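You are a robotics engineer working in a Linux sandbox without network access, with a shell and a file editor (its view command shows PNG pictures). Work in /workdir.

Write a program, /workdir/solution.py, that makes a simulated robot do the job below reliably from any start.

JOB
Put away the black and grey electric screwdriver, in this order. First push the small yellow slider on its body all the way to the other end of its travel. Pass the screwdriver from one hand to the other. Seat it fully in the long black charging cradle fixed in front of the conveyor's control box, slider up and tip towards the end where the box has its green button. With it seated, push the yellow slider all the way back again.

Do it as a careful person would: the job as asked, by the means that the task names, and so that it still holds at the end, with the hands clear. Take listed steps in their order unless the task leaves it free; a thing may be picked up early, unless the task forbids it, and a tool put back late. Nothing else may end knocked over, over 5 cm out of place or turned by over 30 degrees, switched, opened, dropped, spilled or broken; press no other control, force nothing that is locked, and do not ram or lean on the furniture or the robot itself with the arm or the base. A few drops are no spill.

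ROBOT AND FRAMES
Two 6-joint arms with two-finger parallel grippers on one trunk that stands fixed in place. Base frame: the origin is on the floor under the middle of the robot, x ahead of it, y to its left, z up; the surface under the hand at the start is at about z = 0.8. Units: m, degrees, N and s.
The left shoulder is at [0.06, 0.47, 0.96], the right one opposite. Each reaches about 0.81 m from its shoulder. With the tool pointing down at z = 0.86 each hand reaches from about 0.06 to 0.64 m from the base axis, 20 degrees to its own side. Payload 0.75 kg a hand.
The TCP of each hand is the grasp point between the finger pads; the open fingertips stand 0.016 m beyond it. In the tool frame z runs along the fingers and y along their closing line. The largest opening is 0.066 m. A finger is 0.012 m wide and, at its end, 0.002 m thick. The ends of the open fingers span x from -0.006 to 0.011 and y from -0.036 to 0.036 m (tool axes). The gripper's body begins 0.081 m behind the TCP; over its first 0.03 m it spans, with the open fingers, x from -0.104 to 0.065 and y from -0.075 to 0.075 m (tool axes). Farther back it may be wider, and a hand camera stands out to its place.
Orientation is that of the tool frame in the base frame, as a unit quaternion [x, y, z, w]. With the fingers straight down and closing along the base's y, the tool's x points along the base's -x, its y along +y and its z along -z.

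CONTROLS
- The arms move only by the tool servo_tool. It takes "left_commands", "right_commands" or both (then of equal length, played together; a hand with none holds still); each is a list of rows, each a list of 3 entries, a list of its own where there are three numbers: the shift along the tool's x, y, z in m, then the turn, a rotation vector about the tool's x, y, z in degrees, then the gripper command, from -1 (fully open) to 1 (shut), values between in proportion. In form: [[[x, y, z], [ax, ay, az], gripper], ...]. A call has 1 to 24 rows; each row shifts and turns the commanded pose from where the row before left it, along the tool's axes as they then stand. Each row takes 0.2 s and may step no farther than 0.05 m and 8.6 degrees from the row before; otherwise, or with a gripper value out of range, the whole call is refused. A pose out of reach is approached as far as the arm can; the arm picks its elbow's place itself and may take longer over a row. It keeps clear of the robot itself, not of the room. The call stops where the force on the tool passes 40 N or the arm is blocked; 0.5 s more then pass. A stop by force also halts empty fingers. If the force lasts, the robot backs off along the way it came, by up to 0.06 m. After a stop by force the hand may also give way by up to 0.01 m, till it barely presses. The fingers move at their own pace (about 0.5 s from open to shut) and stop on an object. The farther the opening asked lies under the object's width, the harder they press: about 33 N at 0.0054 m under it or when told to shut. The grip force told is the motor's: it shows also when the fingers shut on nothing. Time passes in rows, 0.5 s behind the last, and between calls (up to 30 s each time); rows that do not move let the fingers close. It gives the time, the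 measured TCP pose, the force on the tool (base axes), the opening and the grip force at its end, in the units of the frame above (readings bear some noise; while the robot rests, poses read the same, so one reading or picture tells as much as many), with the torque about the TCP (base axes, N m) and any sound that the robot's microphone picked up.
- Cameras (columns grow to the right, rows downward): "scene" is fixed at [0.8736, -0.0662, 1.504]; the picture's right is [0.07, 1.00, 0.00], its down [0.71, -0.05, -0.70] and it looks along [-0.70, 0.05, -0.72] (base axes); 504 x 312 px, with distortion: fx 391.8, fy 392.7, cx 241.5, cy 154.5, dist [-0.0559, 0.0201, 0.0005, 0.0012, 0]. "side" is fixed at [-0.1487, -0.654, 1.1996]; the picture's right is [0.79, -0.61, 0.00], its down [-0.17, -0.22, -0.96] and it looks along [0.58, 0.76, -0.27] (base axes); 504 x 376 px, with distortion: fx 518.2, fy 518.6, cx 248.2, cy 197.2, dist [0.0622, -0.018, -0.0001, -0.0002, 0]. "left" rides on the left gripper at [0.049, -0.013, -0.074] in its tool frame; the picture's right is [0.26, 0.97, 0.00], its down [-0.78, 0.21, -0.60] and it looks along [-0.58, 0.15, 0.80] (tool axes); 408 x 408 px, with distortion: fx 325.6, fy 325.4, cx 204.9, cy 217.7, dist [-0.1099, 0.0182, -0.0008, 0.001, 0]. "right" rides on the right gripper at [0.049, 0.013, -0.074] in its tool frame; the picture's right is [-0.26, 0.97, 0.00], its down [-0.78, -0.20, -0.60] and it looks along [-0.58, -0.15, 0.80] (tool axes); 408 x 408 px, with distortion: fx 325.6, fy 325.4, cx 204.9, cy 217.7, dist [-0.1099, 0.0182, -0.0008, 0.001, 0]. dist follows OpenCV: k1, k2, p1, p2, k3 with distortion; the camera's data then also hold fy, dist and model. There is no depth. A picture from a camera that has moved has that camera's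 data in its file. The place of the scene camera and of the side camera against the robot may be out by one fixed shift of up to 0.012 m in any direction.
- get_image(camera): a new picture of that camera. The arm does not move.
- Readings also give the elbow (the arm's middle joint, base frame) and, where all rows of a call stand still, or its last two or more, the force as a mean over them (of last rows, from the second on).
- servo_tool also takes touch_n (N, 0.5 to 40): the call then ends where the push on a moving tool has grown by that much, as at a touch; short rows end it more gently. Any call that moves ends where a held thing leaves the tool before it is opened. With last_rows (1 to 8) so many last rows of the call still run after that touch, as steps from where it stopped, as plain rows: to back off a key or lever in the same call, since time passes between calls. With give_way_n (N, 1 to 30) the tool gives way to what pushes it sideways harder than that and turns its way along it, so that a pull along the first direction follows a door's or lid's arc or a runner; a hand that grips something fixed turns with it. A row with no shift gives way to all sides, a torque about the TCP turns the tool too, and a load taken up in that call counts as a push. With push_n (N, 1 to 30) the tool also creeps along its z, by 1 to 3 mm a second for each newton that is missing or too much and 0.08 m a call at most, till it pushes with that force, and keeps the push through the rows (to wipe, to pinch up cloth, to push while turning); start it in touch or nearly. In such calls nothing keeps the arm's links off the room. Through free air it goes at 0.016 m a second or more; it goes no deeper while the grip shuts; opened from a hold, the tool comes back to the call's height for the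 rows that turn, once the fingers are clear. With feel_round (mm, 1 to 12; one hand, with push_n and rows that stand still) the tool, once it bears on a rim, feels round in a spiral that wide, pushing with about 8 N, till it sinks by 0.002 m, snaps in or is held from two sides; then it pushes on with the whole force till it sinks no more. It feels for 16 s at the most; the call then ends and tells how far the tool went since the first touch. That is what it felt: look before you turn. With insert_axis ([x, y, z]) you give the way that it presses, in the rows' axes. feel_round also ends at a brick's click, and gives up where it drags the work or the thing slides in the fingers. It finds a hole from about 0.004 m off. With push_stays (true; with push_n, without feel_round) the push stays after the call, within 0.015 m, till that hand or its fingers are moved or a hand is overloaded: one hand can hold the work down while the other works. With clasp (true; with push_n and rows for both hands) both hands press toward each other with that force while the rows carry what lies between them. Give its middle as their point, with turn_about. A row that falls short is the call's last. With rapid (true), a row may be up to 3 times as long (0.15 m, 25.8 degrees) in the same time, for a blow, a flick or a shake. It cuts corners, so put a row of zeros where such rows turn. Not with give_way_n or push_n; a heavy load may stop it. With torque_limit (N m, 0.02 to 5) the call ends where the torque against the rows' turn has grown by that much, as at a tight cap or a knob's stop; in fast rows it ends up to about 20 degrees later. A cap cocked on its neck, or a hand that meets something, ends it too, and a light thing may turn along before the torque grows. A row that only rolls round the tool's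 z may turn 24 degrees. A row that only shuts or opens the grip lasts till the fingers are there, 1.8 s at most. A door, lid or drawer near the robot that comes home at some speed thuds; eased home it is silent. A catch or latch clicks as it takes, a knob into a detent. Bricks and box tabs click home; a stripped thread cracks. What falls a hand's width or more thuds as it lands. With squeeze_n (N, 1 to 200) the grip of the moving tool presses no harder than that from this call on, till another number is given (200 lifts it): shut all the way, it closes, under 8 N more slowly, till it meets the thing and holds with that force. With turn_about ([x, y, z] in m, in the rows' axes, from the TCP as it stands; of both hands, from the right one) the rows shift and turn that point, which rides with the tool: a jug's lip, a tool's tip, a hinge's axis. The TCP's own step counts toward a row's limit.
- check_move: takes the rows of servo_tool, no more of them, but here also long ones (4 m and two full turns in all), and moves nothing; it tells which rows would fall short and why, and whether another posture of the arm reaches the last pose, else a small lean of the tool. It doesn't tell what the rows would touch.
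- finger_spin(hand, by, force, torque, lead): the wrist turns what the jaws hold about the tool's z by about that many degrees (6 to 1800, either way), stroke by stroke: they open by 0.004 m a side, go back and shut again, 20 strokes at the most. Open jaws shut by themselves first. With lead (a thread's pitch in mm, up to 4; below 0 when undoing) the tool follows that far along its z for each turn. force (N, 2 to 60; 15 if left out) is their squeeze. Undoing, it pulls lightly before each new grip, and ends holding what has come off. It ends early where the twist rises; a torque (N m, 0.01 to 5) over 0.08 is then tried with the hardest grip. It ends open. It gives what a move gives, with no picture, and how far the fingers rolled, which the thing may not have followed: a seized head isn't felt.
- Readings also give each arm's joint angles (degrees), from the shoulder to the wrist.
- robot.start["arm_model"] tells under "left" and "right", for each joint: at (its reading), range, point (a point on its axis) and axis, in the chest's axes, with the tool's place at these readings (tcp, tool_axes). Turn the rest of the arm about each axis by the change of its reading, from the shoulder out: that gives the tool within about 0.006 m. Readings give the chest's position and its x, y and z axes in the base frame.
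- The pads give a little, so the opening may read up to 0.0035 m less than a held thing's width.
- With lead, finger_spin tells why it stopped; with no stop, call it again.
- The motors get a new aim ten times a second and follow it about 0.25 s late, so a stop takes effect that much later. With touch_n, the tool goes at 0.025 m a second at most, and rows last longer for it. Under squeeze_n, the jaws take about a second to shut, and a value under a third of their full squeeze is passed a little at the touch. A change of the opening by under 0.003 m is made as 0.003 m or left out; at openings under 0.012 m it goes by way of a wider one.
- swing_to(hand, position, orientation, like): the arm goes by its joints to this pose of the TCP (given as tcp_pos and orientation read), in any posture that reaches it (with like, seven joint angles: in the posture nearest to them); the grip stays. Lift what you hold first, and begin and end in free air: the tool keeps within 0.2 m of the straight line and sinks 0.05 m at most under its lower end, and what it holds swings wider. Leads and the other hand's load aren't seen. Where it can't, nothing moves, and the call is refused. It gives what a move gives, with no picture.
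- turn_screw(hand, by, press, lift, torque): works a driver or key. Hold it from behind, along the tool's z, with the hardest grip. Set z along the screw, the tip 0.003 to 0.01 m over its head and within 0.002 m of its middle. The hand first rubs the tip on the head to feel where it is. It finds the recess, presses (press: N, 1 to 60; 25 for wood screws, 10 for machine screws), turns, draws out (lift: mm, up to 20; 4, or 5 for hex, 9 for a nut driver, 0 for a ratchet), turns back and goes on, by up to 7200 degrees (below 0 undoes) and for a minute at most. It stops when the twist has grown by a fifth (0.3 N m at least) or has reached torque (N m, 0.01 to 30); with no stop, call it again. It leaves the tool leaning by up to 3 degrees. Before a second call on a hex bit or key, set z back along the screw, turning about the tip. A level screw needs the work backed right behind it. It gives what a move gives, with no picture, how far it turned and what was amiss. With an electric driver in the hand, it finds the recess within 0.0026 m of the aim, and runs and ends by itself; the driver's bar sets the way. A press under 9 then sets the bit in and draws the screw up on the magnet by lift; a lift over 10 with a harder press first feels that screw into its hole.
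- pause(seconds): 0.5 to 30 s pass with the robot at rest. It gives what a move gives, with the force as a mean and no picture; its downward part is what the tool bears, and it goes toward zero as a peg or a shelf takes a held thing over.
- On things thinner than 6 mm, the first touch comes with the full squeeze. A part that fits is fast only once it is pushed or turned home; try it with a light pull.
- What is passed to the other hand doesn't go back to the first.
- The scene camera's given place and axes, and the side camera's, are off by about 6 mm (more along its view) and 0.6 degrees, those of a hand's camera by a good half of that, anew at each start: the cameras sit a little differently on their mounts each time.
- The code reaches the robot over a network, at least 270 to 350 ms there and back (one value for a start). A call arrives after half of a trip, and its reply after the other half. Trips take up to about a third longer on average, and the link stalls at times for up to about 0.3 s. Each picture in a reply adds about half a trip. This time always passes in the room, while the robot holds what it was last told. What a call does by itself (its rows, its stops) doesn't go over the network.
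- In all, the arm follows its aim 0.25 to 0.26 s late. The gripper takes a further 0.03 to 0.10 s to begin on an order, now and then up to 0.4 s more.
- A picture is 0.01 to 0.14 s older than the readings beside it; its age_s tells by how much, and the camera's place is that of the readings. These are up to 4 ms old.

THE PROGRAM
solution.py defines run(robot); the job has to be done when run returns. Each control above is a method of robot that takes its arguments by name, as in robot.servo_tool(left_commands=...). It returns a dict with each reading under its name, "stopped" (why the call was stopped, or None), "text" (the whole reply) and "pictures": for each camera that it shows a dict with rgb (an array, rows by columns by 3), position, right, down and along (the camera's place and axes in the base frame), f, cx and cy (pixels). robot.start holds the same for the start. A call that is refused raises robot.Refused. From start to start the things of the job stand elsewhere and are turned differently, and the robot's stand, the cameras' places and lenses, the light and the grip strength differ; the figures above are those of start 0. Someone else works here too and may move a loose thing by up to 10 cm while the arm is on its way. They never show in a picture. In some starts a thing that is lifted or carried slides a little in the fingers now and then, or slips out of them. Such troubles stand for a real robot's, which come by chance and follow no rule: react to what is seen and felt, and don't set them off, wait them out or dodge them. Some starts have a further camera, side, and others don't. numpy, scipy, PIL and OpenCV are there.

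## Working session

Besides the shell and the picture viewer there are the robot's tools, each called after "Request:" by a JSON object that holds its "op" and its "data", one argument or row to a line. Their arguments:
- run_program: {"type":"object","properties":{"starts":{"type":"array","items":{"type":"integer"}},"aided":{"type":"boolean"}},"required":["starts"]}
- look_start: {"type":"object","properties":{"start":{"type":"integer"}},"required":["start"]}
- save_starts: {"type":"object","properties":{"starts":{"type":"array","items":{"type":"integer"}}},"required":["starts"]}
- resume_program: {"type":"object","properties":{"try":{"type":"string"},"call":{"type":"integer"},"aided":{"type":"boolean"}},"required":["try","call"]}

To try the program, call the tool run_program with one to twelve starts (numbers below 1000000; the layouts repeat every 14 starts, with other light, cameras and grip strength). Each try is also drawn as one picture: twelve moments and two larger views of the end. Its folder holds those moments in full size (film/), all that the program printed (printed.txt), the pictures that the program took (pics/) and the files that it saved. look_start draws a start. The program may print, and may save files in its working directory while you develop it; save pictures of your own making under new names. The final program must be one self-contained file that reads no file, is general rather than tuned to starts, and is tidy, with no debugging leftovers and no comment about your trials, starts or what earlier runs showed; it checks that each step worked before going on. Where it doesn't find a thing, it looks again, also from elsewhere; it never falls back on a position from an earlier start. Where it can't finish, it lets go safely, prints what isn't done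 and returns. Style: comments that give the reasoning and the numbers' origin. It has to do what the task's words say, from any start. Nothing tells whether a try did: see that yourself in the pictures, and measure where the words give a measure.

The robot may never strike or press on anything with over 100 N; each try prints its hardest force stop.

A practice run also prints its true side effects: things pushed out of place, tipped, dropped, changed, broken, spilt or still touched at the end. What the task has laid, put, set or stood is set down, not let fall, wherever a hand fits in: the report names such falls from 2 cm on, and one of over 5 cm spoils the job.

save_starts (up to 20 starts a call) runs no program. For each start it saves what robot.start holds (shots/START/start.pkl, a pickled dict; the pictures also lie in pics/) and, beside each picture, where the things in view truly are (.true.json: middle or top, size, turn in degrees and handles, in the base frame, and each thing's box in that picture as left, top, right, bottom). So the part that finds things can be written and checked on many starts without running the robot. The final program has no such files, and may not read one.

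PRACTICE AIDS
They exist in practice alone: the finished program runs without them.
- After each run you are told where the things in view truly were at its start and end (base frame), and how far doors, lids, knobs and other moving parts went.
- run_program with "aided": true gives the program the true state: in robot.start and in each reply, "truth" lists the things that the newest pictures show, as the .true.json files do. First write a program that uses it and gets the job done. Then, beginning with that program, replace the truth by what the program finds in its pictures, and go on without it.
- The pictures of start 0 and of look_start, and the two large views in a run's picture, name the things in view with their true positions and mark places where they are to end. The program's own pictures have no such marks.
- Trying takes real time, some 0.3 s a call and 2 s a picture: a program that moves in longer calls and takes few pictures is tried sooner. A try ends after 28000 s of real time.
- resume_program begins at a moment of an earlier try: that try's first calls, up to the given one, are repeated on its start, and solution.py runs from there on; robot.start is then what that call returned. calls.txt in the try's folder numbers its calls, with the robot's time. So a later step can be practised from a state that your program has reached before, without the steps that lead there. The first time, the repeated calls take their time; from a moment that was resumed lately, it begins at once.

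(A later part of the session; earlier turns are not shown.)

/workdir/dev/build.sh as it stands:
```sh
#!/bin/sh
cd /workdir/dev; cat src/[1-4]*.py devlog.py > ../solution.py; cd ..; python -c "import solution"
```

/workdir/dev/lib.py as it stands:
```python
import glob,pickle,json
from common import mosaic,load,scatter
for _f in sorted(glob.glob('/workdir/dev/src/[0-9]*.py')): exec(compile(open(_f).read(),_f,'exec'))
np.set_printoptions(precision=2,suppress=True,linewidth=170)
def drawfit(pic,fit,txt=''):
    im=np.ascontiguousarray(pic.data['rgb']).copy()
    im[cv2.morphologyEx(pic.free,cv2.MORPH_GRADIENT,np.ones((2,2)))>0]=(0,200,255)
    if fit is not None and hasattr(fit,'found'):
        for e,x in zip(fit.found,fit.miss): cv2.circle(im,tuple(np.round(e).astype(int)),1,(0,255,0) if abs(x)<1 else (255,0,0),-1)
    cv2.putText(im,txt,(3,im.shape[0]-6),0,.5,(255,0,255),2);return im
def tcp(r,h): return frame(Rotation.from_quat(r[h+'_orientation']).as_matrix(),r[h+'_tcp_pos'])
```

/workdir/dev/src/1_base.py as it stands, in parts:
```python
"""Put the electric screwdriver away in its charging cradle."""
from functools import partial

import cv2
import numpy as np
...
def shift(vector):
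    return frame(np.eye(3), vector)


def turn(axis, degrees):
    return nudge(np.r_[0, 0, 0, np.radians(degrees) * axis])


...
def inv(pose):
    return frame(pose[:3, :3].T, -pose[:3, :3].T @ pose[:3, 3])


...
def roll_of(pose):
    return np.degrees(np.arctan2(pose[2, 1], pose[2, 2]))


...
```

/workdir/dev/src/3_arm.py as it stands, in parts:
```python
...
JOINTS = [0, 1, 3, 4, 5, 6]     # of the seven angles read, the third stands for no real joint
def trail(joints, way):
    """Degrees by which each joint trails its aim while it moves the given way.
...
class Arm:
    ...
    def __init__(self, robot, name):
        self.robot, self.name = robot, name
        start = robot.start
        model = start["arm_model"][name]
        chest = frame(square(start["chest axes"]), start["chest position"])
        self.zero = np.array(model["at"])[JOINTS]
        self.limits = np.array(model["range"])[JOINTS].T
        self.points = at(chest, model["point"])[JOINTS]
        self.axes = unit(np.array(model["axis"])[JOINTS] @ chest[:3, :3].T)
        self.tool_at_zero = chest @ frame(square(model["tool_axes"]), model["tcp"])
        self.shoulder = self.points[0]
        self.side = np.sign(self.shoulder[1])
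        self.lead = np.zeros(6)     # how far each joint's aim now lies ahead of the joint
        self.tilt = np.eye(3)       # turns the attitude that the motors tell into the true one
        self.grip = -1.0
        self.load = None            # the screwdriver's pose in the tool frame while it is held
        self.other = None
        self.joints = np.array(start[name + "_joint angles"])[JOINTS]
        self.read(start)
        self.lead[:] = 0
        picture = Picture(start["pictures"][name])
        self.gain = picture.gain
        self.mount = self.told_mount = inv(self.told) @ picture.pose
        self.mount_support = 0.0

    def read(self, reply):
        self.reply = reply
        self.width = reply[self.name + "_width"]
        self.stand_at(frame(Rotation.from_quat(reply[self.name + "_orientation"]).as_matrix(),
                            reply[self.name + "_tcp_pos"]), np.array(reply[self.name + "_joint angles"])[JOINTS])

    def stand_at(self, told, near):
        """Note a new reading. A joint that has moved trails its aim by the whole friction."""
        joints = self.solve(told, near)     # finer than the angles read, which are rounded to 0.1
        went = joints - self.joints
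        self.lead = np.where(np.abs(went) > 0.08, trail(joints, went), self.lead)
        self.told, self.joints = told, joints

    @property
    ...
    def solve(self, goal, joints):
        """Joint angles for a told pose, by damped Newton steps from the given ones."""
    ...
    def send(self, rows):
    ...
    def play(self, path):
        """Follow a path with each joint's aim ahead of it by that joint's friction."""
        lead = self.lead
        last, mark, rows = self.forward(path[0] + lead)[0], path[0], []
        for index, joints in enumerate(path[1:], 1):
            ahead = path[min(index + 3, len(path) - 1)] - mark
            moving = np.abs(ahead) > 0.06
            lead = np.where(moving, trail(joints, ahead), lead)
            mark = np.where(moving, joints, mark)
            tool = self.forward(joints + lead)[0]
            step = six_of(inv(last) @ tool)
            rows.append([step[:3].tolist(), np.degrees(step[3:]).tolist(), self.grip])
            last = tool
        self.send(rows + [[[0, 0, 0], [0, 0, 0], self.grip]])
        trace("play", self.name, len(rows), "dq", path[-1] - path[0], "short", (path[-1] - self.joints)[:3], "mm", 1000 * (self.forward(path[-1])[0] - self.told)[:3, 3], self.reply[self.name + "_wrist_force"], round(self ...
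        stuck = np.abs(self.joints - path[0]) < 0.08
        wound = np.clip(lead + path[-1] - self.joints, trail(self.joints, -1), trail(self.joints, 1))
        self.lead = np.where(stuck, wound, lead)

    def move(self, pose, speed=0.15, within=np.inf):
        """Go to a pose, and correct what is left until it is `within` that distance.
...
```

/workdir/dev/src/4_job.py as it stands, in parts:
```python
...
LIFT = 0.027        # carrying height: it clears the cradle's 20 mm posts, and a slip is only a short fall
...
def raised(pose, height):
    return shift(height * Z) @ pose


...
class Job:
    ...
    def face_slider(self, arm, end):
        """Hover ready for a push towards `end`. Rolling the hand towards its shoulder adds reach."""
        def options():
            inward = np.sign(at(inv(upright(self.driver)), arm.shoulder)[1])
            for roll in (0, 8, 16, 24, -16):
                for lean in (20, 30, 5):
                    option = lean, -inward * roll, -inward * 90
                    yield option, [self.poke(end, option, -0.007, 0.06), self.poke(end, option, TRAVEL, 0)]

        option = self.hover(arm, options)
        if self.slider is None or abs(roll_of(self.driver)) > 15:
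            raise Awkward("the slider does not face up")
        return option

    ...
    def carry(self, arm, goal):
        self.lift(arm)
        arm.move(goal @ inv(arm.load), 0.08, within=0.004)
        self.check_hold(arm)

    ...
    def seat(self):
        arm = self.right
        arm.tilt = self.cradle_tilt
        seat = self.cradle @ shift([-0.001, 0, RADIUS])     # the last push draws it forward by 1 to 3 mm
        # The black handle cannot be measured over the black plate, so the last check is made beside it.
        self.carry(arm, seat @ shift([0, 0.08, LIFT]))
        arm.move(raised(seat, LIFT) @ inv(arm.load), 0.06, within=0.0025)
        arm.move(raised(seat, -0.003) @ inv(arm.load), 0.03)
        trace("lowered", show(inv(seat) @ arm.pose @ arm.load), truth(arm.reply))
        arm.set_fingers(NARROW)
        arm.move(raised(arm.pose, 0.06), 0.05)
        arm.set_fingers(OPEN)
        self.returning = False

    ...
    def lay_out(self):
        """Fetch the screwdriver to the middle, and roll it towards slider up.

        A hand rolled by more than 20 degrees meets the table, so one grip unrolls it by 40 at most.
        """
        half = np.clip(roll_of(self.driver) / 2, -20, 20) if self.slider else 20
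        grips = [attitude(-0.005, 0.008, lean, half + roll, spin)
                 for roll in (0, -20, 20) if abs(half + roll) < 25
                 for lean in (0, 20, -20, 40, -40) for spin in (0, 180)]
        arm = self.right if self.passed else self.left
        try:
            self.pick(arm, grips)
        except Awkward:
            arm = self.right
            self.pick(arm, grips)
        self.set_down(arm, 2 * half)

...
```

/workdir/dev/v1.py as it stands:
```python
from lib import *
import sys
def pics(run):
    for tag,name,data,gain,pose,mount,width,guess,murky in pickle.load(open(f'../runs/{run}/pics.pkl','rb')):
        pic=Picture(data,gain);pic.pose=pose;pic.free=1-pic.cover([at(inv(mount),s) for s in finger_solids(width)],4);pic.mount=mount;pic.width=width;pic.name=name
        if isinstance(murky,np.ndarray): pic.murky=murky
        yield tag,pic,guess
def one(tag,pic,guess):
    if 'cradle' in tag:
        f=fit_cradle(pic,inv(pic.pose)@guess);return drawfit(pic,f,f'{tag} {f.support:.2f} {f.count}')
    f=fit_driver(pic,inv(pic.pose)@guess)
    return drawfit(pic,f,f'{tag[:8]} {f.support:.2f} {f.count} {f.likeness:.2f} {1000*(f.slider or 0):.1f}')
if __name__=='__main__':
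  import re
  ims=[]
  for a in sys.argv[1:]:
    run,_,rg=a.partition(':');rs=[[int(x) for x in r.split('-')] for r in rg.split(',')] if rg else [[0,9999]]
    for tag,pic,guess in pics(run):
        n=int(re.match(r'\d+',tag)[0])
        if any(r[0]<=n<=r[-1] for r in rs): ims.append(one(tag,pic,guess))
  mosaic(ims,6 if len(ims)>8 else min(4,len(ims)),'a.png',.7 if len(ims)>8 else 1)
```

```bash
cd /workdir/dev && python aim.py 011_start17 right 76 84; echo; python aim.py 011_start16 right 81 88; echo; python aim.py 011_start16 right 314 320; echo; python aim.py 011_start19 left 21 27
```

```text
76 move3 130.7 - q [31.6  80.95] went [-0.01 -1.95 -0.5 ] aim-q [ 0.15 -1.48 -0.5  -0.37] z 0.9068
77 move20 135.5 - q [41.95 57.73] went [ -1.53  10.35 -23.21] aim-q [ 0.24  0.67 -0.56 -0.19] z 0.9208
78 look 135.5 - q [41.84 57.91] went [ 0.03 -0.11  0.18] aim-q [ 0.21  0.78 -0.74 -0.03] z 0.9210
79 move4 137.8 - q [44.25 60.8 ] went [0.13 2.41 2.89] aim-q [ 0.46  2.79 -0.17 -0.36] z 0.8834
80 look 137.8 - q [44.11 61.04] went [ 0.02 -0.14  0.23] aim-q [ 0.44  2.93 -0.4  -0.17] z 0.8837
81 move2 140.1 - q [45.72 61.  ] went [-0.01  1.61 -0.04] aim-q [ 0.45  1.32 -0.37 -0.01] z 0.8673
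82 move3 141.5 - q [44.8  61.78] went [ 0.7  -0.92  0.78] aim-q [ 0.23 -1.59 -0.05 -0.27] z 0.8720
83 move3 142.9 - q [45.07 62.33] went [-0.06  0.26  0.55] aim-q [-0.13  1.12 -0.13 -0.08] z 0.8676
84 move3 144.3 - q [45.55 61.39] went [ 0.04  0.49 -0.94] aim-q [ 0.34  1.23 -1.01  0.35] z 0.8677

81 move4 145.4 - q [31.8  78.22] went [-0.08 -2.73 -1.6 ] aim-q [ 0.02 -1.4  -1.    0.43] z 0.9101
82 move20 150.4 - q [43.62 54.88] went [ -1.42  11.83 -23.33] aim-q [ 0.19  0.59 -0.38  0.06] z 0.9112
83 look 150.4 - q [43.44 55.28] went [-0.01 -0.19  0.4 ] aim-q [ 0.2   0.78 -0.77  0.31] z 0.9110
84 move5 153.2 - q [46.06 57.88] went [0.03 2.62 2.61] aim-q [ 0.16  2.56  0.57 -1.33] z 0.8711
85 look 153.2 - q [45.99 58.14] went [-0.04 -0.07  0.26] aim-q [ 0.2   2.64  0.31 -1.13] z 0.8707
86 move2 155.8 - q [47.45 58.1 ] went [-0.22  1.46 -0.04] aim-q [ 0.42  1.18  0.35 -0.62] z 0.8554
87 move3 157.4 - q [46.56 59.77] went [ 1.   -0.88  1.67] aim-q [ 0.28 -1.86  0.19 -0.55] z 0.8558
88 move3 158.9 - q [46.56 59.82] went [-0.08 -0.01  0.05] aim-q [-0.27  1.08 -0.74 -0.42] z 0.8558

314 look 558.7 - q [36.5  66.09] went [ 0.   -0.05  0.14] aim-q [-0.2  -1.53 -0.31  0.32] z 0.9087
315 move20 564.5 - q [25.55 95.18] went [ -0.32 -10.95  29.09] aim-q [-0.   -1.5   0.16 -0.1 ] z 0.8746
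316 look 564.5 - q [25.66 94.93] went [ 0.23  0.11 -0.25] aim-q [-0.23 -1.6   0.41 -0.18] z 0.8750
317 move3 566.9 - q [25.44 98.49] went [-0.78 -0.22  3.57] aim-q [-0.24  0.35 -0.17  0.38] z 0.8649
318 look 566.9 - q [25.55 98.36] went [ 0.16  0.11 -0.13] aim-q [-0.4   0.24 -0.04  0.37] z 0.8646
319 move8 570.2 - q [30.37 99.85] went [-0.21  4.82  1.48] aim-q [-0.01  1.03 -0.36  0.39] z 0.8188
320 move3 571.7 - q [31.19 98.55] went [ 0.17  0.82 -1.3 ] aim-q [ 0.16  1.06 -1.06  0.45] z 0.8177

21 look 33.3 - q [38.24 50.59] went [ 0.   -0.    0.01] aim-q [ 0.05  0.96 -0.81  0.21] z 0.9652
22 move19 39.3 - q [37.8  64.87] went [-1.49 -0.43 14.28] aim-q [ 0.14  0.74  0.12 -0.42] z 0.9054
23 look 39.3 - q [37.93 64.71] went [-0.03  0.13 -0.16] aim-q [ 0.16  0.62  0.28 -0.45] z 0.9051
24 move3 41.4 - q [34.77 71.55] went [ 0.03 -3.16  6.83] aim-q [-0.18 -1.47 -0.11  0.15] z 0.9017
25 look 41.4 - q [34.89 71.34] went [-0.01  0.12 -0.21] aim-q [-0.16 -1.59  0.1  -0.03] z 0.9016
26 move4 43.7 - q [37.08 69.39] went [ 0.31  2.18 -1.95] aim-q [-0.    0.78 -0.36 -0.08] z 0.8913
27 look 43.7 - q [37.06 69.44] went [-0.05 -0.02  0.05] aim-q [ 0.05  0.79 -0.41  0.03] z 0.8913
```

```bash
cd /workdir/dev && python - <<'EOF'
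p='src/3_arm.py';s=open(p).read()
s=s.replace('''        self.joints = np.array(start[name + "_joint angles"])[JOINTS]
        self.read(start)
        self.lead[:] = 0
''','''        self.read(start)
''')
s=s.replace('''        """Note a new reading. A joint that has moved trails its aim by the whole friction."""
        joints = self.solve(told, near)     # finer than the angles read, which are rounded to 0.1
        went = joints - self.joints
        self.lead = np.where(np.abs(went) > 0.08, trail(joints, went), self.lead)
        self.told, self.joints = told, joints
''','''        """Note the pose that the motors tell. It gives finer angles than those read, which are rounded."""
        self.told, self.joints = told, self.solve(told, near)
''')
s=s.replace("self.send(rows + [[[0, 0, 0], [0, 0, 0], self.grip]])","self.send(rows + [[[0, 0, 0], [0, 0, 0], self.grip]] * 3)     # the soft arm needs 0.6 s to settle")
open(p,'w').write(s)
p='src/4_job.py';s=open(p).read()
s=s.replace('''            for roll in (0, 8, 16, 24, -16):
                for lean in (20, 30, 5):
                    option = lean, -inward * roll, -inward * 90
''','''            for leans in ((20, 30, 5), (-10, -20)):
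                for roll, lean in product((0, 8, 16, 24, -16), leans):
                    option = lean, -inward * roll, -inward * 90
''')
s=s.replace('''        if self.slider is None or abs(roll_of(self.driver)) > 15:
''','''        if self.slider is None:     # then it is on the side that faces away from the camera
            eye = (inv(self.driver) @ arm.pose @ arm.mount)[:3, 3]
            self.driver = self.driver @ turn(X, np.degrees(np.arctan2(eye[1], -eye[2])))
        if abs(roll_of(self.driver)) > 15:
''')
s=s.replace('''        half = np.clip(roll_of(self.driver) / 2, -20, 20) if self.slider else 20
''','''        self.seated = False
        half = np.clip(roll_of(self.driver) / 2, -20, 20)
''')
s=s.replace('''        self.carry(arm, seat @ shift([0, 0.08, LIFT]))
        arm.move(raised(seat, LIFT) @ inv(arm.load), 0.06, within=0.0025)
''','''        self.carry(arm, seat @ shift([0, 0.08, 0.033]))
        arm.move(raised(seat, 0.038) @ inv(arm.load), 0.06, within=0.0025)      # 18 mm over the posts
''')
open(p,'w').write(s)
p='src/1_base.py';s=open(p).read()
s=s.replace("from functools import partial\n","from functools import partial\nfrom itertools import product\n")
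open(p,'w').write(s)
EOF
./build.sh; python v1.py 011_start16:226-238
```

```text
(no output)
```

View /workdir/view/a.png

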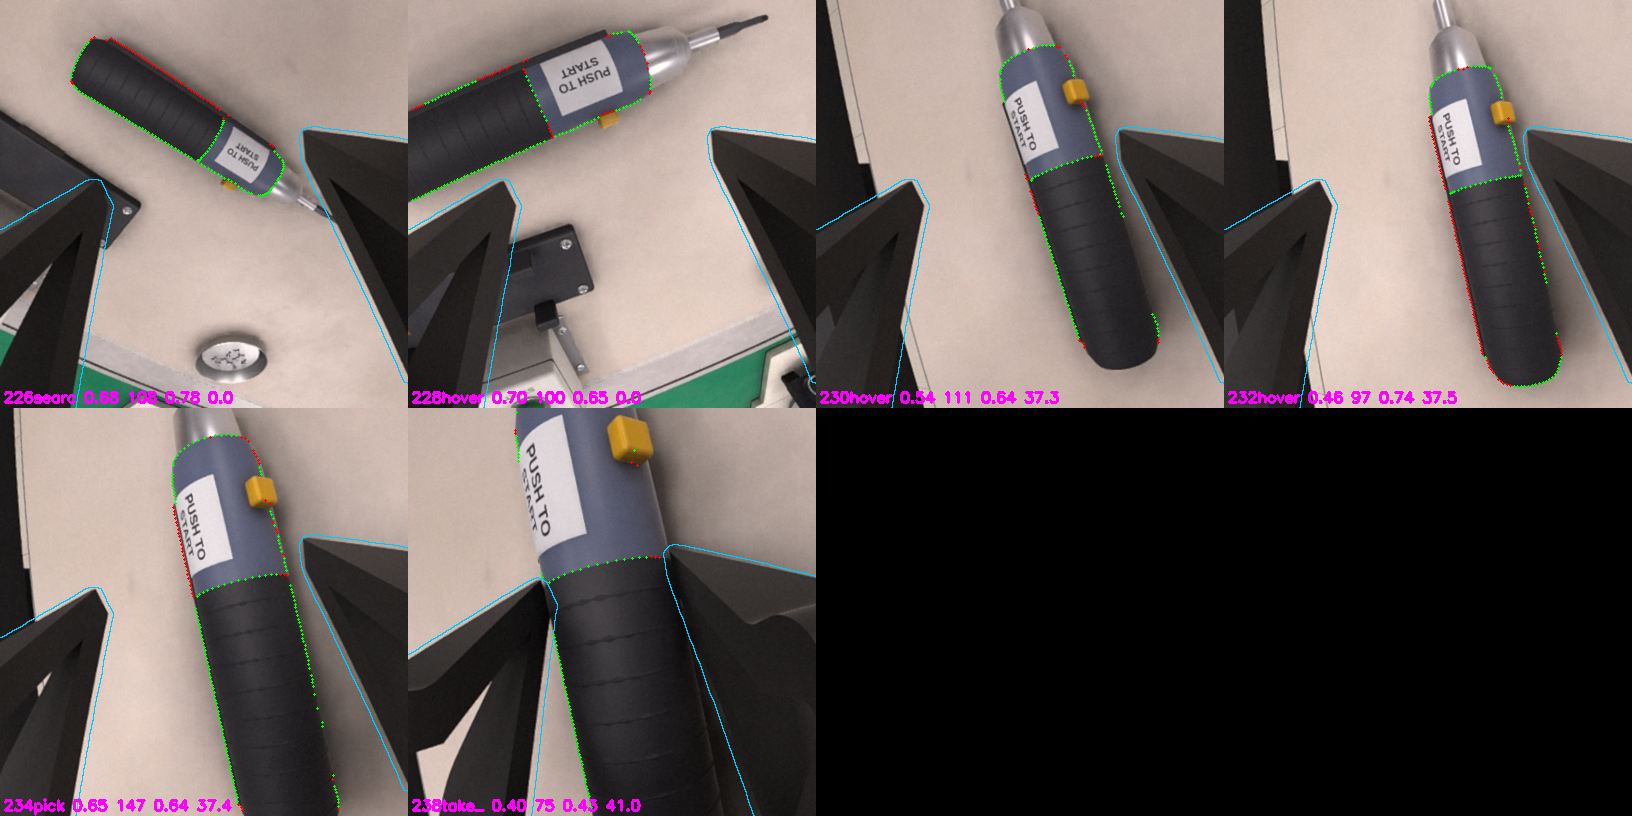

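```bash
cd /workdir/dev; wc -l src/*.py devlog.py; cat build.sh; cat src/1_base.py; cat src/2_vision.py
```

```text
  116 src/1_base.py
  410 src/2_vision.py
  201 src/3_arm.py
  492 src/4_job.py
   41 devlog.py
 1260 total
#!/bin/sh
cd /workdir/dev; cat src/[1-4]*.py devlog.py > ../solution.py; cd ..; python -c "import solution"
"""Put the electric screwdriver away in its charging cradle."""
from functools import partial
from itertools import product

import cv2
import numpy as np
from scipy.ndimage import gaussian_filter1d
from scipy.spatial.transform import Rotation

X, Y, Z = np.eye(3)
TABLE = 0.8
RADIUS = 0.019
REAR, SEAM, SHOULDER, NOSE, TIP = -0.092, 0.006, 0.064, 0.092, 0.143
SLIDER_FRONT, TRAVEL = 0.037, 0.009
SLIDER_REAR = SLIDER_FRONT - TRAVEL
SLIDER_HALF, SLIDER_TOP = 0.0047, 0.0243
OPEN = 0.066
WRIST = 0.2
FINGERTIP = np.array([0.003, 0.0, 0.016])


class Trouble(Exception):
    """A step could not be done."""


def other_end(end):
    return SLIDER_REAR if end == SLIDER_FRONT else SLIDER_FRONT


# ---------------------------------------------------------------- geometry

def norm(v):
    return np.linalg.norm(v, axis=-1)


def unit(v):
    return v / np.maximum(np.linalg.norm(v, axis=-1, keepdims=True), 1e-12)


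def ramp(value, zero, one):
    """A soft threshold: 0 at `zero`, 1 at `one`."""
    return np.clip((value - zero) / (one - zero), 0, 1)


def frame(rotation, place):
    pose = np.eye(4)
    pose[:3, :3], pose[:3, 3] = rotation, place
    return pose


def shift(vector):
    return frame(np.eye(3), vector)


def turn(axis, degrees):
    return nudge(np.r_[0, 0, 0, np.radians(degrees) * axis])


def nudge(six):
    """The pose made of a shift (m) and a rotation vector (rad)."""
    return frame(cv2.Rodrigues(np.array(six[3:6], float))[0], six[:3])


def six_of(pose):
    return np.r_[pose[:3, 3], Rotation.from_matrix(pose[:3, :3]).as_rotvec()]


def inv(pose):
    return frame(pose[:3, :3].T, -pose[:3, :3].T @ pose[:3, 3])


def at(pose, points):
    return np.asarray(points) @ pose[:3, :3].T + pose[:3, 3]


def square(axes):
    """The rotation nearest to three rounded axes."""
    u, _, v = np.linalg.svd(np.column_stack(axes))
    return u @ v


def heading(vector):
    return np.degrees(np.arctan2(vector[1], vector[0]))


def wrap(degrees):
    return (degrees + 180) % 360 - 180


def upright(pose):
    """The pose turned about its x axis until its z points as nearly up as it can."""
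    across = unit(np.cross(Z, pose[:3, 0]))
    return frame(np.column_stack([pose[:3, 0], across, np.cross(pose[:3, 0], across)]), pose[:3, 3])


def roll_of(pose):
    return np.degrees(np.arctan2(pose[2, 1], pose[2, 2]))


def slope_of(pose):
    return np.degrees(np.arcsin(np.clip(pose[2, 0], -1, 1)))


def box(xs, ys, zs):
    return np.array([[x, y, z] for x in xs for y in ys for z in zs])


def rings(*stations):
    """Points round the x axis at each (x, radius)."""
    angle = np.linspace(0, 2 * np.pi, 48, endpoint=False)
    return np.vstack([np.column_stack([x + 0 * angle, r * np.sin(angle), r * np.cos(angle)]) for x, r in stations])


def jacobian(function, x):
    here = function(x)
    return here, np.column_stack([(function(x + step) - here) / 1e-6 for step in np.eye(len(x)) * 1e-6])


# ---------------------------------------------------------------- pictures

GREY, WARM, BLUE, DARK, HOUSING = range(5)


class Picture:
    def __init__(self, data, gain=None):
        self.data = data
        self.pose = frame(square([data["right"], data["down"], data["along"]]), data["position"])
        self.focal = np.array([data["f"], data.get("fy", data["f"])])
        self.centre = np.array([data["cx"], data["cy"]])
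        self.dist = np.array(data.get("dist", np.zeros(5)), float)
        rgb = cv2.GaussianBlur(np.asarray(data["rgb"], np.float32), (0, 0), 0.7)
        self.free = np.ones(rgb.shape[:2], np.uint8)
        self.murky = np.zeros_like(self.free)
        self.gain = self.white_balance(rgb) if gain is None else gain
        self.rgb = rgb * self.gain
        r, g, b = cv2.split(self.rgb)
        grey = (r + g + b) / 3
        warm = cv2.GaussianBlur(r - b, (0, 0), 0.7)
        housing = ramp(-warm, 0.06, 0.12) * ramp(-warm / (grey + 0.02), 0.12, 0.22)
        dark = ramp(grey, 0.55, 0.38) * (1 - housing)
        self.layers = np.dstack([grey, warm, b - 0.3 * r, dark, housing]).astype(np.float32)

    def white_balance(self, rgb):
        uv = self.project(at(inv(self.pose), box(np.arange(0.28, 0.5, 0.01), np.arange(-0.3, 0.5, 0.01), [TABLE])))
        colours = sample(rgb, uv[self.shows(uv)])
        if len(colours) < 30 or np.percentile(colours.mean(1), 85) < 110:
            colours = rgb[::8, ::8].reshape(-1, 3)
        light = colours[colours.mean(1) >= 0.85 * np.percentile(colours.mean(1), 90)]
        return (np.array([1.04, 1.0, 0.96]) / np.median(light, 0)).astype(np.float32)

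    def project(self, points):
        xy = points[..., :2] / np.maximum(points[..., 2:], 1e-3)
        x, y = xy[..., 0], xy[..., 1]
        k1, k2, p1, p2, k3 = self.dist
        r2 = np.minimum(x * x + y * y, 1.5)
        radial = 1 + r2 * (k1 + r2 * (k2 + r2 * k3))
        bent = np.stack([x * radial + 2 * p1 * x * y + p2 * (r2 + 2 * x * x),
                         y * radial + 2 * p2 * x * y + p1 * (r2 + 2 * y * y)], -1)
        return bent * self.focal + self.centre

    def ray(self, uv):
        xy = (np.asarray(uv, float) - self.centre) / self.focal
        return unit(np.r_[cv2.undistortPoints(xy.reshape(1, 1, 2), np.eye(3), self.dist).ravel(), 1])

    def on_level(self, uv, height):
        way = self.pose[:3, :3] @ self.ray(uv)
        return self.pose[:3, 3] + way * (height - self.pose[2, 3]) / min(way[2], -0.02)

    def shows(self, uv):
        size = np.array(self.free.shape[::-1])
        inside = ((uv > 3) & (uv < size - 4)).all(-1)
        cell = np.clip(np.rint(uv), 0, size - 1).astype(int)
        return inside & (self.free[cell[..., 1], cell[..., 0]] > 0)

    def cover(self, solids, margin):
        mask = np.zeros_like(self.free)
        for solid in solids:
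            uv = self.project(outline(solid, np.eye(4), 0.03)[0])
            if len(uv) > 2:
                cv2.fillPoly(mask, [np.rint(np.clip(uv, -5000, 5000)).astype(np.int32)], 1)
        return cv2.dilate(mask, cv2.getStructuringElement(cv2.MORPH_ELLIPSE, (2 * margin + 1,) * 2))


def sample(image, uv):
    u = np.clip(uv[..., 0], 0, image.shape[1] - 1.001)
    v = np.clip(uv[..., 1], 0, image.shape[0] - 1.001)
    col, row = u.astype(int), v.astype(int)
    u, v = (u - col, v - row) if image.ndim == 2 else ((u - col)[..., None], (v - row)[..., None])
    return ((image[row, col] * (1 - u) + image[row, col + 1] * u) * (1 - v)
            + (image[row + 1, col] * (1 - u) + image[row + 1, col + 1] * u) * v)


def blobs(mask, least):
    _, _, stats, centres = cv2.connectedComponentsWithStats(mask.astype(np.uint8))
    return [(centre, stat[4]) for centre, stat in zip(centres[1:], stats[1:]) if stat[4] >= least]


def outline(solid, pose, step=0.012):
    seen = at(pose, solid)
    ahead = seen[:, 2] > 0.012
    if ahead.sum() < 3:
        return np.zeros((0, 3)), np.zeros((0, 3))
    solid, seen = solid[ahead], seen[ahead]
    flat = (seen[:, :2] / seen[:, 2:]).astype(np.float32)
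    hull = cv2.convexHull(flat, returnPoints=False)[:, 0]
    hull = np.r_[hull, hull[0]]
    length = np.r_[0, np.cumsum(norm(np.diff(flat[hull], axis=0).astype(float)))]
    marks = np.arange(0, length[-1] - 1e-9, step)
    side = np.searchsorted(length, marks, "right") - 1
    a, b = hull[side], hull[side + 1]
    part = (marks - length[side]) / (length[side + 1] - length[side])
    part = part / seen[b, 2] / (part / seen[b, 2] + (1 - part) / seen[a, 2])
    return solid[a] + (solid[b] - solid[a]) * part[:, None], unit(solid[b] - solid[a])


def find_edges(picture, pose, points, tangents, cues, reach):
    uv = picture.project(at(pose, points))
    normal = unit(picture.project(at(pose, points + 1e-4 * tangents)) - uv)[:, ::-1] * [1, -1]
    steps = np.arange(-reach - 2, reach + 2.1, 0.5)
    line = uv[:, None] + normal[:, None] * steps[:, None]
    along = (normal[:, ::-1] * [1, -1])[:, None]
    values = sum(sample(picture.layers, line + k * along) for k in (-1.3, 0, 1.3)) / 3
    slope = 2 * gaussian_filter1d(values, 2, axis=1, order=1)
    rise = np.max([weight * slope[..., layer] for layer, weight in cues], 0)
    crest = (rise >= np.roll(rise, 1, 1)) & (rise >= np.roll(rise, -1, 1)) & picture.shows(line)
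    best = (rise * crest * (1 - 0.3 * np.abs(steps) / reach))[:, 3:-3].argmax(1) + 3
    before, peak, after = (rise[np.arange(len(uv)), best + k] for k in (-1, 0, 1))
    offset = steps[best] + 0.25 * (before - after) / np.minimum(before - 2 * peak + after, -1e-9)
    shown = picture.shows(uv)
    good = shown & (peak > 0.014) & (peak >= np.maximum(before, after))
    return points[good], (uv + normal * offset[:, None])[good], normal[good], shown.sum()


class Fit:
    def __init__(self, picture, guess, spread, match, reaches):
        x = np.zeros(6)
        prior = np.diag(np.asarray(spread, float) ** -2)
        self.pose, self.support, self.count = guess, 0.0, 0
        for reach in reaches:
            groups = match(guess @ nudge(x), reach)
            points, found, normal = (np.vstack([group[k] for group in groups]) for k in range(3))
            if len(points) < 12:
                return

            def misses(six):
                return ((picture.project(at(guess @ nudge(six), points)) - found) * normal).sum(1)

            for _ in range(5):
                miss, slope = jacobian(misses, x)
                trust = 1 / (1 + (4 * miss / reach) ** 2) / max(1, reach / 4) ** 2
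                weight = slope.T @ (slope * trust[:, None])
                x -= np.linalg.solve(weight + prior, slope.T @ (trust * miss) + prior @ x)
        self.pose = guess @ nudge(x)
        self.found, self.miss = found, misses(x)
        self.count = int((np.abs(self.miss) < 1.0).sum())
        self.support = self.count / sum(group[3] for group in groups)


# ---------------------------------------------------------------- the fingers

def finger_solids(width):
    corners = np.array([[-0.0015, -0.0003, 0.016], [0.008, -0.0003, 0.016], [0.008, 0.0022, 0.016],
                        [0.0205, 0.024, -0.04], [-0.0206, 0.024, -0.04], [-0.031, 0.0075, -0.07],
                        [0.0, 0.036, -0.07]])
    return [(corners + Y * width / 2) * [1, side, 1] for side in (-1, 1)]


def finger_edges(width):
    edges = [([0.007, -0.00025, 0.016], [-0.0015, -0.00025, 0.016], 7),
             ([-0.0015, -0.00025, 0.016], [-0.01376, 0.003, -0.02], 14),
             ([0.01248, 0.00988, -0.004], [0.0081, 0.00213, 0.016], 12)]
    points, tangents = [], []
    for side in (-1, 1):
        for start, end, count in edges:
            start, end = (np.array([start, end]) + Y * width / 2) * [1, side, 1]
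            points += [start + (end - start) * part for part in np.linspace(0.15, 0.85, count)]
            tangents += [unit(start - end) * side] * count
    return np.array(points), np.array(tangents)


def fit_mount(picture, mount, width):
    points, tangents = finger_edges(width)
    tool = inv(mount)
    normal = unit(picture.project(at(tool, points + 1e-4 * tangents)) - picture.project(at(tool, points)))
    normal = normal[:, ::-1] * [1, -1]
    across = np.arange(-0.009, 0.0091, 0.00075)
    tries = box(across, across, [-0.008, -0.004, 0, 0.004, 0.008])
    uv = picture.project(at(tool, points) + tries[:, None])
    level = np.log(picture.layers[..., GREY] + 0.05)
    score = np.minimum(sample(level, uv + 3 * normal) - sample(level, uv - 3 * normal), 0.6).sum(1)
    return Fit(picture, shift(tries[score.argmax()]) @ tool, [0.004] * 3 + [0.006] * 3,
               lambda pose, reach: [find_edges(picture, pose, points, tangents, [(GREY, 0.5)], reach)], (8, 4, 3))


# ---------------------------------------------------------------- the screwdriver

HANDLE = rings((REAR, 0.0173), (-0.0865, RADIUS), (SEAM, RADIUS))
BARREL = rings((SEAM, 0.0188), (0.0545, 0.0188), (SHOULDER, 0.0172))
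WHOLE = np.vstack([HANDLE, BARREL, rings((0.085, 0.014), (TIP, 0.003))])
SLIDER = box([-SLIDER_HALF, SLIDER_HALF], [-SLIDER_HALF, SLIDER_HALF], [0.0186, SLIDER_TOP])


def driver_likeness(picture, centres, axes):
    def look(layer, stations, sides):
        middle = centres[:, None] + axes[:, None] * np.array(stations)[:, None]
        across = unit(np.cross(axes[:, None], middle))
        facing = np.cross(axes[:, None], across)
        uv = picture.project(np.concatenate(
            [middle + side * across + facing * np.sqrt(max(RADIUS ** 2 - side ** 2, 0)) for side in sides], 1))
        return np.where(picture.shows(uv), sample(picture.layers[..., layer], uv), 0.5).mean(1)

    grip, barrel = [-0.085, -0.065, -0.045, -0.025, -0.012, -0.002], [0.012, 0.02, 0.046, 0.058]
    within, beside = [-0.014, 0, 0.014], [-0.025, 0.025]
    return (2 * look(DARK, grip, within) + 3 * look(HOUSING, barrel, within) - look(DARK, grip + barrel, beside)
            - look(HOUSING, barrel, beside) - look(HOUSING, [0.074, 0.082], within)
            - 0.5 * look(DARK, [0.074, 0.082], [0])
            + 0.5 * (look(DARK, [-0.09, -0.086], within) - look(DARK, [-0.094, -0.098], within) - 0.5)) / 5


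def spot_driver(picture, floor=TABLE):
    best = (0.0, None)
    to_camera = inv(picture.pose)
    mask = cv2.morphologyEx(((picture.layers[..., HOUSING] > 0.5) & (picture.free > 0)).astype(np.uint8),
                            cv2.MORPH_CLOSE, np.ones((5, 5)))
    for uv, area in blobs(mask, 12):
        seed = picture.on_level(uv, floor + RADIUS)
        seen = at(to_camera, seed)
        if not (0.12 < seed[0] < 0.72 and abs(seed[1]) < 0.62 and 2e-4 < area * (seen[2] / picture.focal[0]) ** 2 < 8e-3):
            continue
        yaw, along, across = box(np.radians(np.arange(0, 360, 5)), np.arange(0.015, 0.056, 0.008), [-0.006, 0, 0.006]).T
        axes = np.column_stack([np.cos(yaw), np.sin(yaw), 0 * yaw]) @ to_camera[:3, :3].T
        for deeper in (0, -0.02, 0.02):
            centres = (seen + deeper * unit(seen) - axes * along[:, None]
                       + np.cross(to_camera[:3, 2], axes) * across[:, None])
            score = driver_likeness(picture, centres, axes)
            k = score.argmax()
            if score[k] > best[0]:
                best = (score[k], shift(at(picture.pose, centres[k])) @ turn(Z, np.degrees(yaw[k])))
    return best


def match_driver(picture, pose, reach):
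    rough = reach > 6
    points, tangents = outline(HANDLE, pose)
    keep = (points[:, 0] < SEAM - 0.002) & (sample(picture.murky, picture.project(at(pose, points))) < 0.5)
    groups = [find_edges(picture, pose, points[keep], tangents[keep], [(DARK, -0.2)] if rough else [(GREY, 0.5)], reach)]
    points, tangents = outline(BARREL, pose)
    label = (np.abs(points[:, 0] - 0.0305) < 0.0185) & (points[:, 1] > 0.016)
    keep = (points[:, 0] > SEAM + 0.002) & (points[:, 0] < SHOULDER - 0.002) & ~label
    groups.append(find_edges(picture, pose, points[keep], tangents[keep],
                             [(HOUSING, -0.2)] if rough else [(GREY, 0.5), (WARM, 1)], reach))
    eye = inv(pose)[:3, 3]
    for station, radius, cues in ((SEAM, RADIUS, [(HOUSING, 0.2)] if rough else [(BLUE, 0.7)]),
                                  (SHOULDER, 0.0172, [(HOUSING, -0.2)] if rough else [(WARM, 1)])):
        points = rings((station, radius))
        outward = unit(points * [0, 1, 1])
        keep = (outward * unit(eye - points)).sum(1) > 0.2
        groups.append(find_edges(picture, pose, points[keep], np.cross(X, outward[keep]), cues, reach))
    return groups


def fit_slider(picture, pose):
    yellow = picture.layers[..., WARM] * (picture.rgb[..., 1] > 0.5 * picture.rgb[..., 0])
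    near = picture.cover([at(pose, rings((0.02, 0.027), (0.045, 0.027)))], 1) > 0
    peak = (yellow * near).max()
    if peak < 0.35:
        return None, 0
    uv, area = max(blobs(near & (yellow > 0.4 * peak), 1), key=lambda blob: blob[1])

    def shape(x):
        corners = picture.project(at(pose @ nudge([x[0], 0, 0, x[1], 0, 0]), SLIDER))
        moments = cv2.moments(cv2.convexHull(corners.astype(np.float32)))
        return np.array([moments["m10"], moments["m01"]]) / moments["m00"] - uv, moments["m00"]

    eye = inv(pose)[:3, 3]
    x = np.array([SLIDER_FRONT - TRAVEL / 2, np.arctan2(-eye[1], eye[2])])
    for _ in range(10):
        miss = shape(x)[0]
        slope = np.column_stack([(shape(x + step)[0] - miss) / norm(step) for step in np.diag([3e-4, 0.015])])
        x -= np.clip(np.linalg.lstsq(slope, miss, rcond=None)[0], [-0.005, -0.3], [0.005, 0.3])
    miss, expected = shape(x)
    if norm(miss) > 1.5 or not 0.7 < area / expected < 1.35:
        return None, 0
    return x[0], np.degrees(x[1])


def fit_driver(picture, guess):
    def refine(start):
        return Fit(picture, start, (0.015, 0.015, 0.015, 0.001, 0.08, 0.1),
                   lambda pose, reach: match_driver(picture, pose, reach), (16, 12, 8, 5, 3, 3))

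    way = unit(at(guess, 0.02 * X))
    across = unit(np.cross(guess[:3, 0], way))
    along, aside, swung = box(np.arange(-0.016, 0.0161, 0.004), np.arange(-0.015, 0.0151, 0.003),
                              np.arange(-0.15, 0.151, 0.05)).T
    axes = unit(guess[:3, 0] + swung[:, None] * across)
    centres = guess[:3, 3] + along[:, None] * guess[:3, 0] + aside[:, None] * across
    k = (driver_likeness(picture, centres, axes) - np.hypot(along, aside) - 0.1 * np.abs(swung)).argmax()
    likely = frame(cv2.Rodrigues(np.cross(guess[:3, 0], axes[k]))[0] @ guess[:3, :3], centres[k])
    fit = max(map(refine, (guess, likely, shift(-0.012 * way) @ likely)), key=lambda fit: fit.count * fit.support)
    fit.likeness = driver_likeness(picture, fit.pose[None, :3, 3], fit.pose[None, :3, 0])[0]
    fit.slider, roll = fit_slider(picture, fit.pose)
    fit.pose = fit.pose @ turn(X, roll)
    fit.sure = fit.count > 35 and fit.support > (0.4 if fit.slider else 0.6)
    return fit


# ---------------------------------------------------------------- the cradle

PLATE_ENDS, PLATE_SIDE, PLATE_HEIGHT = np.array([-0.1244, 0.0744]), 0.0297, 0.012
PLATE = np.vstack([box(PLATE_ENDS, [-PLATE_SIDE, PLATE_SIDE], [-0.0099, -0.0017]),
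                   box([-0.1226, 0.0726], [-0.0279, 0.0279], [-PLATE_HEIGHT, 0])])
POSTS = [box([x - 0.008, x + 0.008], [0.0205 * side, 0.029 * side], [0, 0.02])
         for x in (-0.0745, 0.035) for side in (-1, 1)]
END_WALL = box([-0.108, -0.102], [-0.021, 0.021], [0, 0.026])
SCREWS = box([-0.1161, 0.0658], [-0.0217, 0.0217], [0.001])
CONTACTS = box([-0.0649], [-0.007, 0.007], [0.0004])


def cradle_likeness(picture, centres, axes, up):
    sideways = np.cross(up, axes)

    def dark(points):
        uv = picture.project(centres[:, None] + axes[:, None] * points[:, :1] + sideways[:, None] * points[:, 1:2]
                             + up * points[:, 2:])
        return np.where(picture.shows(uv), sample(ramp(picture.layers[..., GREY], 0.55, 0.4), uv), 0.5).mean(1)

    length = np.linspace(PLATE_ENDS[0] + 0.005, PLATE_ENDS[1] - 0.005, 10)
    ends = np.array(PLATE_ENDS)
    return (0.7 * (dark(box(length, [-0.024, 0, 0.024], [0])) - dark(box(length, [-0.039, 0.039], [-0.006])))
            + 0.3 * (dark(box(ends + [0.005, -0.005], [-0.01, 0.01], [0]))
                     - dark(box(ends - [0.01, -0.01], [-0.02, 0, 0.02], [-0.006]))))


def spot_cradle(picture):
    r, g, b = cv2.split(picture.rgb)
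    to_camera = inv(picture.pose)

    def buttons(mask):
        places = []
        for uv, area in blobs(cv2.morphologyEx(mask.astype(np.uint8), cv2.MORPH_OPEN, np.ones((3, 3))), 15):
            place = picture.on_level(uv, TABLE + 0.067)
            if 1.5e-4 < area * (at(to_camera, place)[2] / picture.focal[0]) ** 2 < 1e-3:
                places.append(place)
        return places

    best = (0.0, None)
    for green in buttons((g > 1.6 * r) & (g > 1.3 * b) & (g > 0.35)):
        for red in buttons((r > 1.8 * g) & (r > 1.8 * b) & (r > 0.45)):
            if not 0.035 < norm(green - red) < 0.06:
                continue
            way = unit(green - red)
            front = np.cross(Z, way) * np.sign(np.cross(Z, way) @ -green)
            along, out, swung = box(np.arange(-0.04, 0.041, 0.004), np.arange(0.047, 0.1, 0.004),
                                    np.radians(np.arange(-8, 8.1, 2))).T
            centres = green - 0.055 * Z + along[:, None] * way + out[:, None] * front
            axes = unit(way + swung[:, None] * front)
            score = cradle_likeness(picture, at(to_camera, centres), axes @ to_camera[:3, :3].T, to_camera[:3, 2])
            k = score.argmax()
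            if score[k] > best[0]:
                best = (score[k], shift(centres[k]) @ turn(Z, heading(axes[k])))
    return best


def dot_group(points, found, shown):
    """Matched dots in the form of matched edges: each counts as three edge points in either direction."""
    return (np.repeat(np.reshape(points, (-1, 3)), 6, 0), np.repeat(np.reshape(found, (-1, 2)), 6, 0),
            np.tile(np.eye(2), (3 * len(points), 1)), 6 * shown)


def find_screws(picture, pose, reach):
    used, found = [], []
    uvs = picture.project(at(pose, SCREWS))
    shown = picture.shows(uvs)
    for point, uv in zip(SCREWS[shown], uvs[shown]):
        sigma = max(0.8, 0.0015 * picture.focal[0] / at(pose, point)[2])
        half = int(reach + 4 * sigma + 2)
        patch = cv2.getRectSubPix(picture.layers[..., GREY].copy(), (2 * half + 1,) * 2, tuple(map(float, uv)))
        disc = cv2.getStructuringElement(cv2.MORPH_ELLIPSE, (2 * int(2.5 * sigma + 1) + 1,) * 2)
        patch = cv2.GaussianBlur(cv2.morphologyEx(patch, cv2.MORPH_TOPHAT, disc), (0, 0), sigma)
        inner = patch[half - reach:half + reach + 1, half - reach:half + reach + 1]
        row, col = np.array(np.unravel_index(inner.argmax(), inner.shape)) + half - reach
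        near = patch[row - 1:row + 2, col - 1:col + 2]
        if near[1, 1] > 0.06 and near[1, 1] == near.max():
            fine = [0.5 * (a - c) / min(a - 2 * b + c, -1e-9) for a, b, c in (near[1], near[:, 1])]
            used.append(point)
            found.append(uv + [col - half, row - half] + fine)
    return dot_group(used, found, shown.sum())


def match_cradle(picture, pose, reach):
    free = picture.free
    picture.free = free & (1 - picture.cover([at(pose, solid) for solid in POSTS + [END_WALL]], 3))
    points, tangents = outline(PLATE, pose, 0.02)
    straight = ((np.abs(points[:, 1]) < PLATE_SIDE - 0.006)
                | ((np.abs(points[:, :1] - PLATE_ENDS).min(1) > 0.006)
                   & ((points[:, 1] < 0) | (np.abs(points[:, 0] + 0.02) > 0.025))))
    groups = [find_edges(picture, pose, points[straight], tangents[straight], [(GREY, 0.5)], reach)]
    if reach < 10:
        groups.append(find_screws(picture, pose, reach))
    picture.free = free
    return groups


def fit_cradle(picture, guess):
    span = np.arange(-0.032, 0.0321, 0.004)
    along, aside, swung = box(span, span, np.radians(np.arange(-9, 9.1, 3))).T
    centres = np.vstack([at(guess, np.column_stack([along, aside, 0 * along + up])) for up in (-0.012, 0, 0.012)])
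    axes = np.tile(unit(guess[:3, 0] + swung[:, None] * guess[:3, 1]), (3, 1))
    k = cradle_likeness(picture, centres, axes, guess[:3, 2]).argmax()
    guess = frame(np.column_stack([axes[k], np.cross(guess[:3, 2], axes[k]), guess[:3, 2]]), centres[k])
    on_plate = picture.cover([at(guess, PLATE)], 0) & picture.free
    gold = [uv for uv, _ in blobs(on_plate & (picture.layers[..., WARM] > 0.2), 12)]
    expected = picture.project(at(guess, CONTACTS))
    apart = expected[1] - expected[0]
    pairs = [(a, b) for a in gold for b in gold if norm(b - a - apart) < 0.35 * norm(apart)]
    if not pairs:
        return None
    pair = min(pairs, key=lambda pair: norm(pair - expected).sum())
    contacts = at(guess, CONTACTS.mean(0))
    guess = shift(norm(contacts) * picture.ray(np.mean(pair, 0)) - contacts) @ guess
    fit = Fit(picture, guess, (0.015, 0.015, 0.015, 0.06, 0.06, 0.08),
              lambda pose, reach: match_cradle(picture, pose, reach) + [dot_group(CONTACTS, pair, 2)],
              (18, 14, 9, 6, 4, 3, 3))
    fit.sure = fit.support > 0.55 and norm(picture.project(at(fit.pose, CONTACTS)) - pair).max() < 3
    return fit
```

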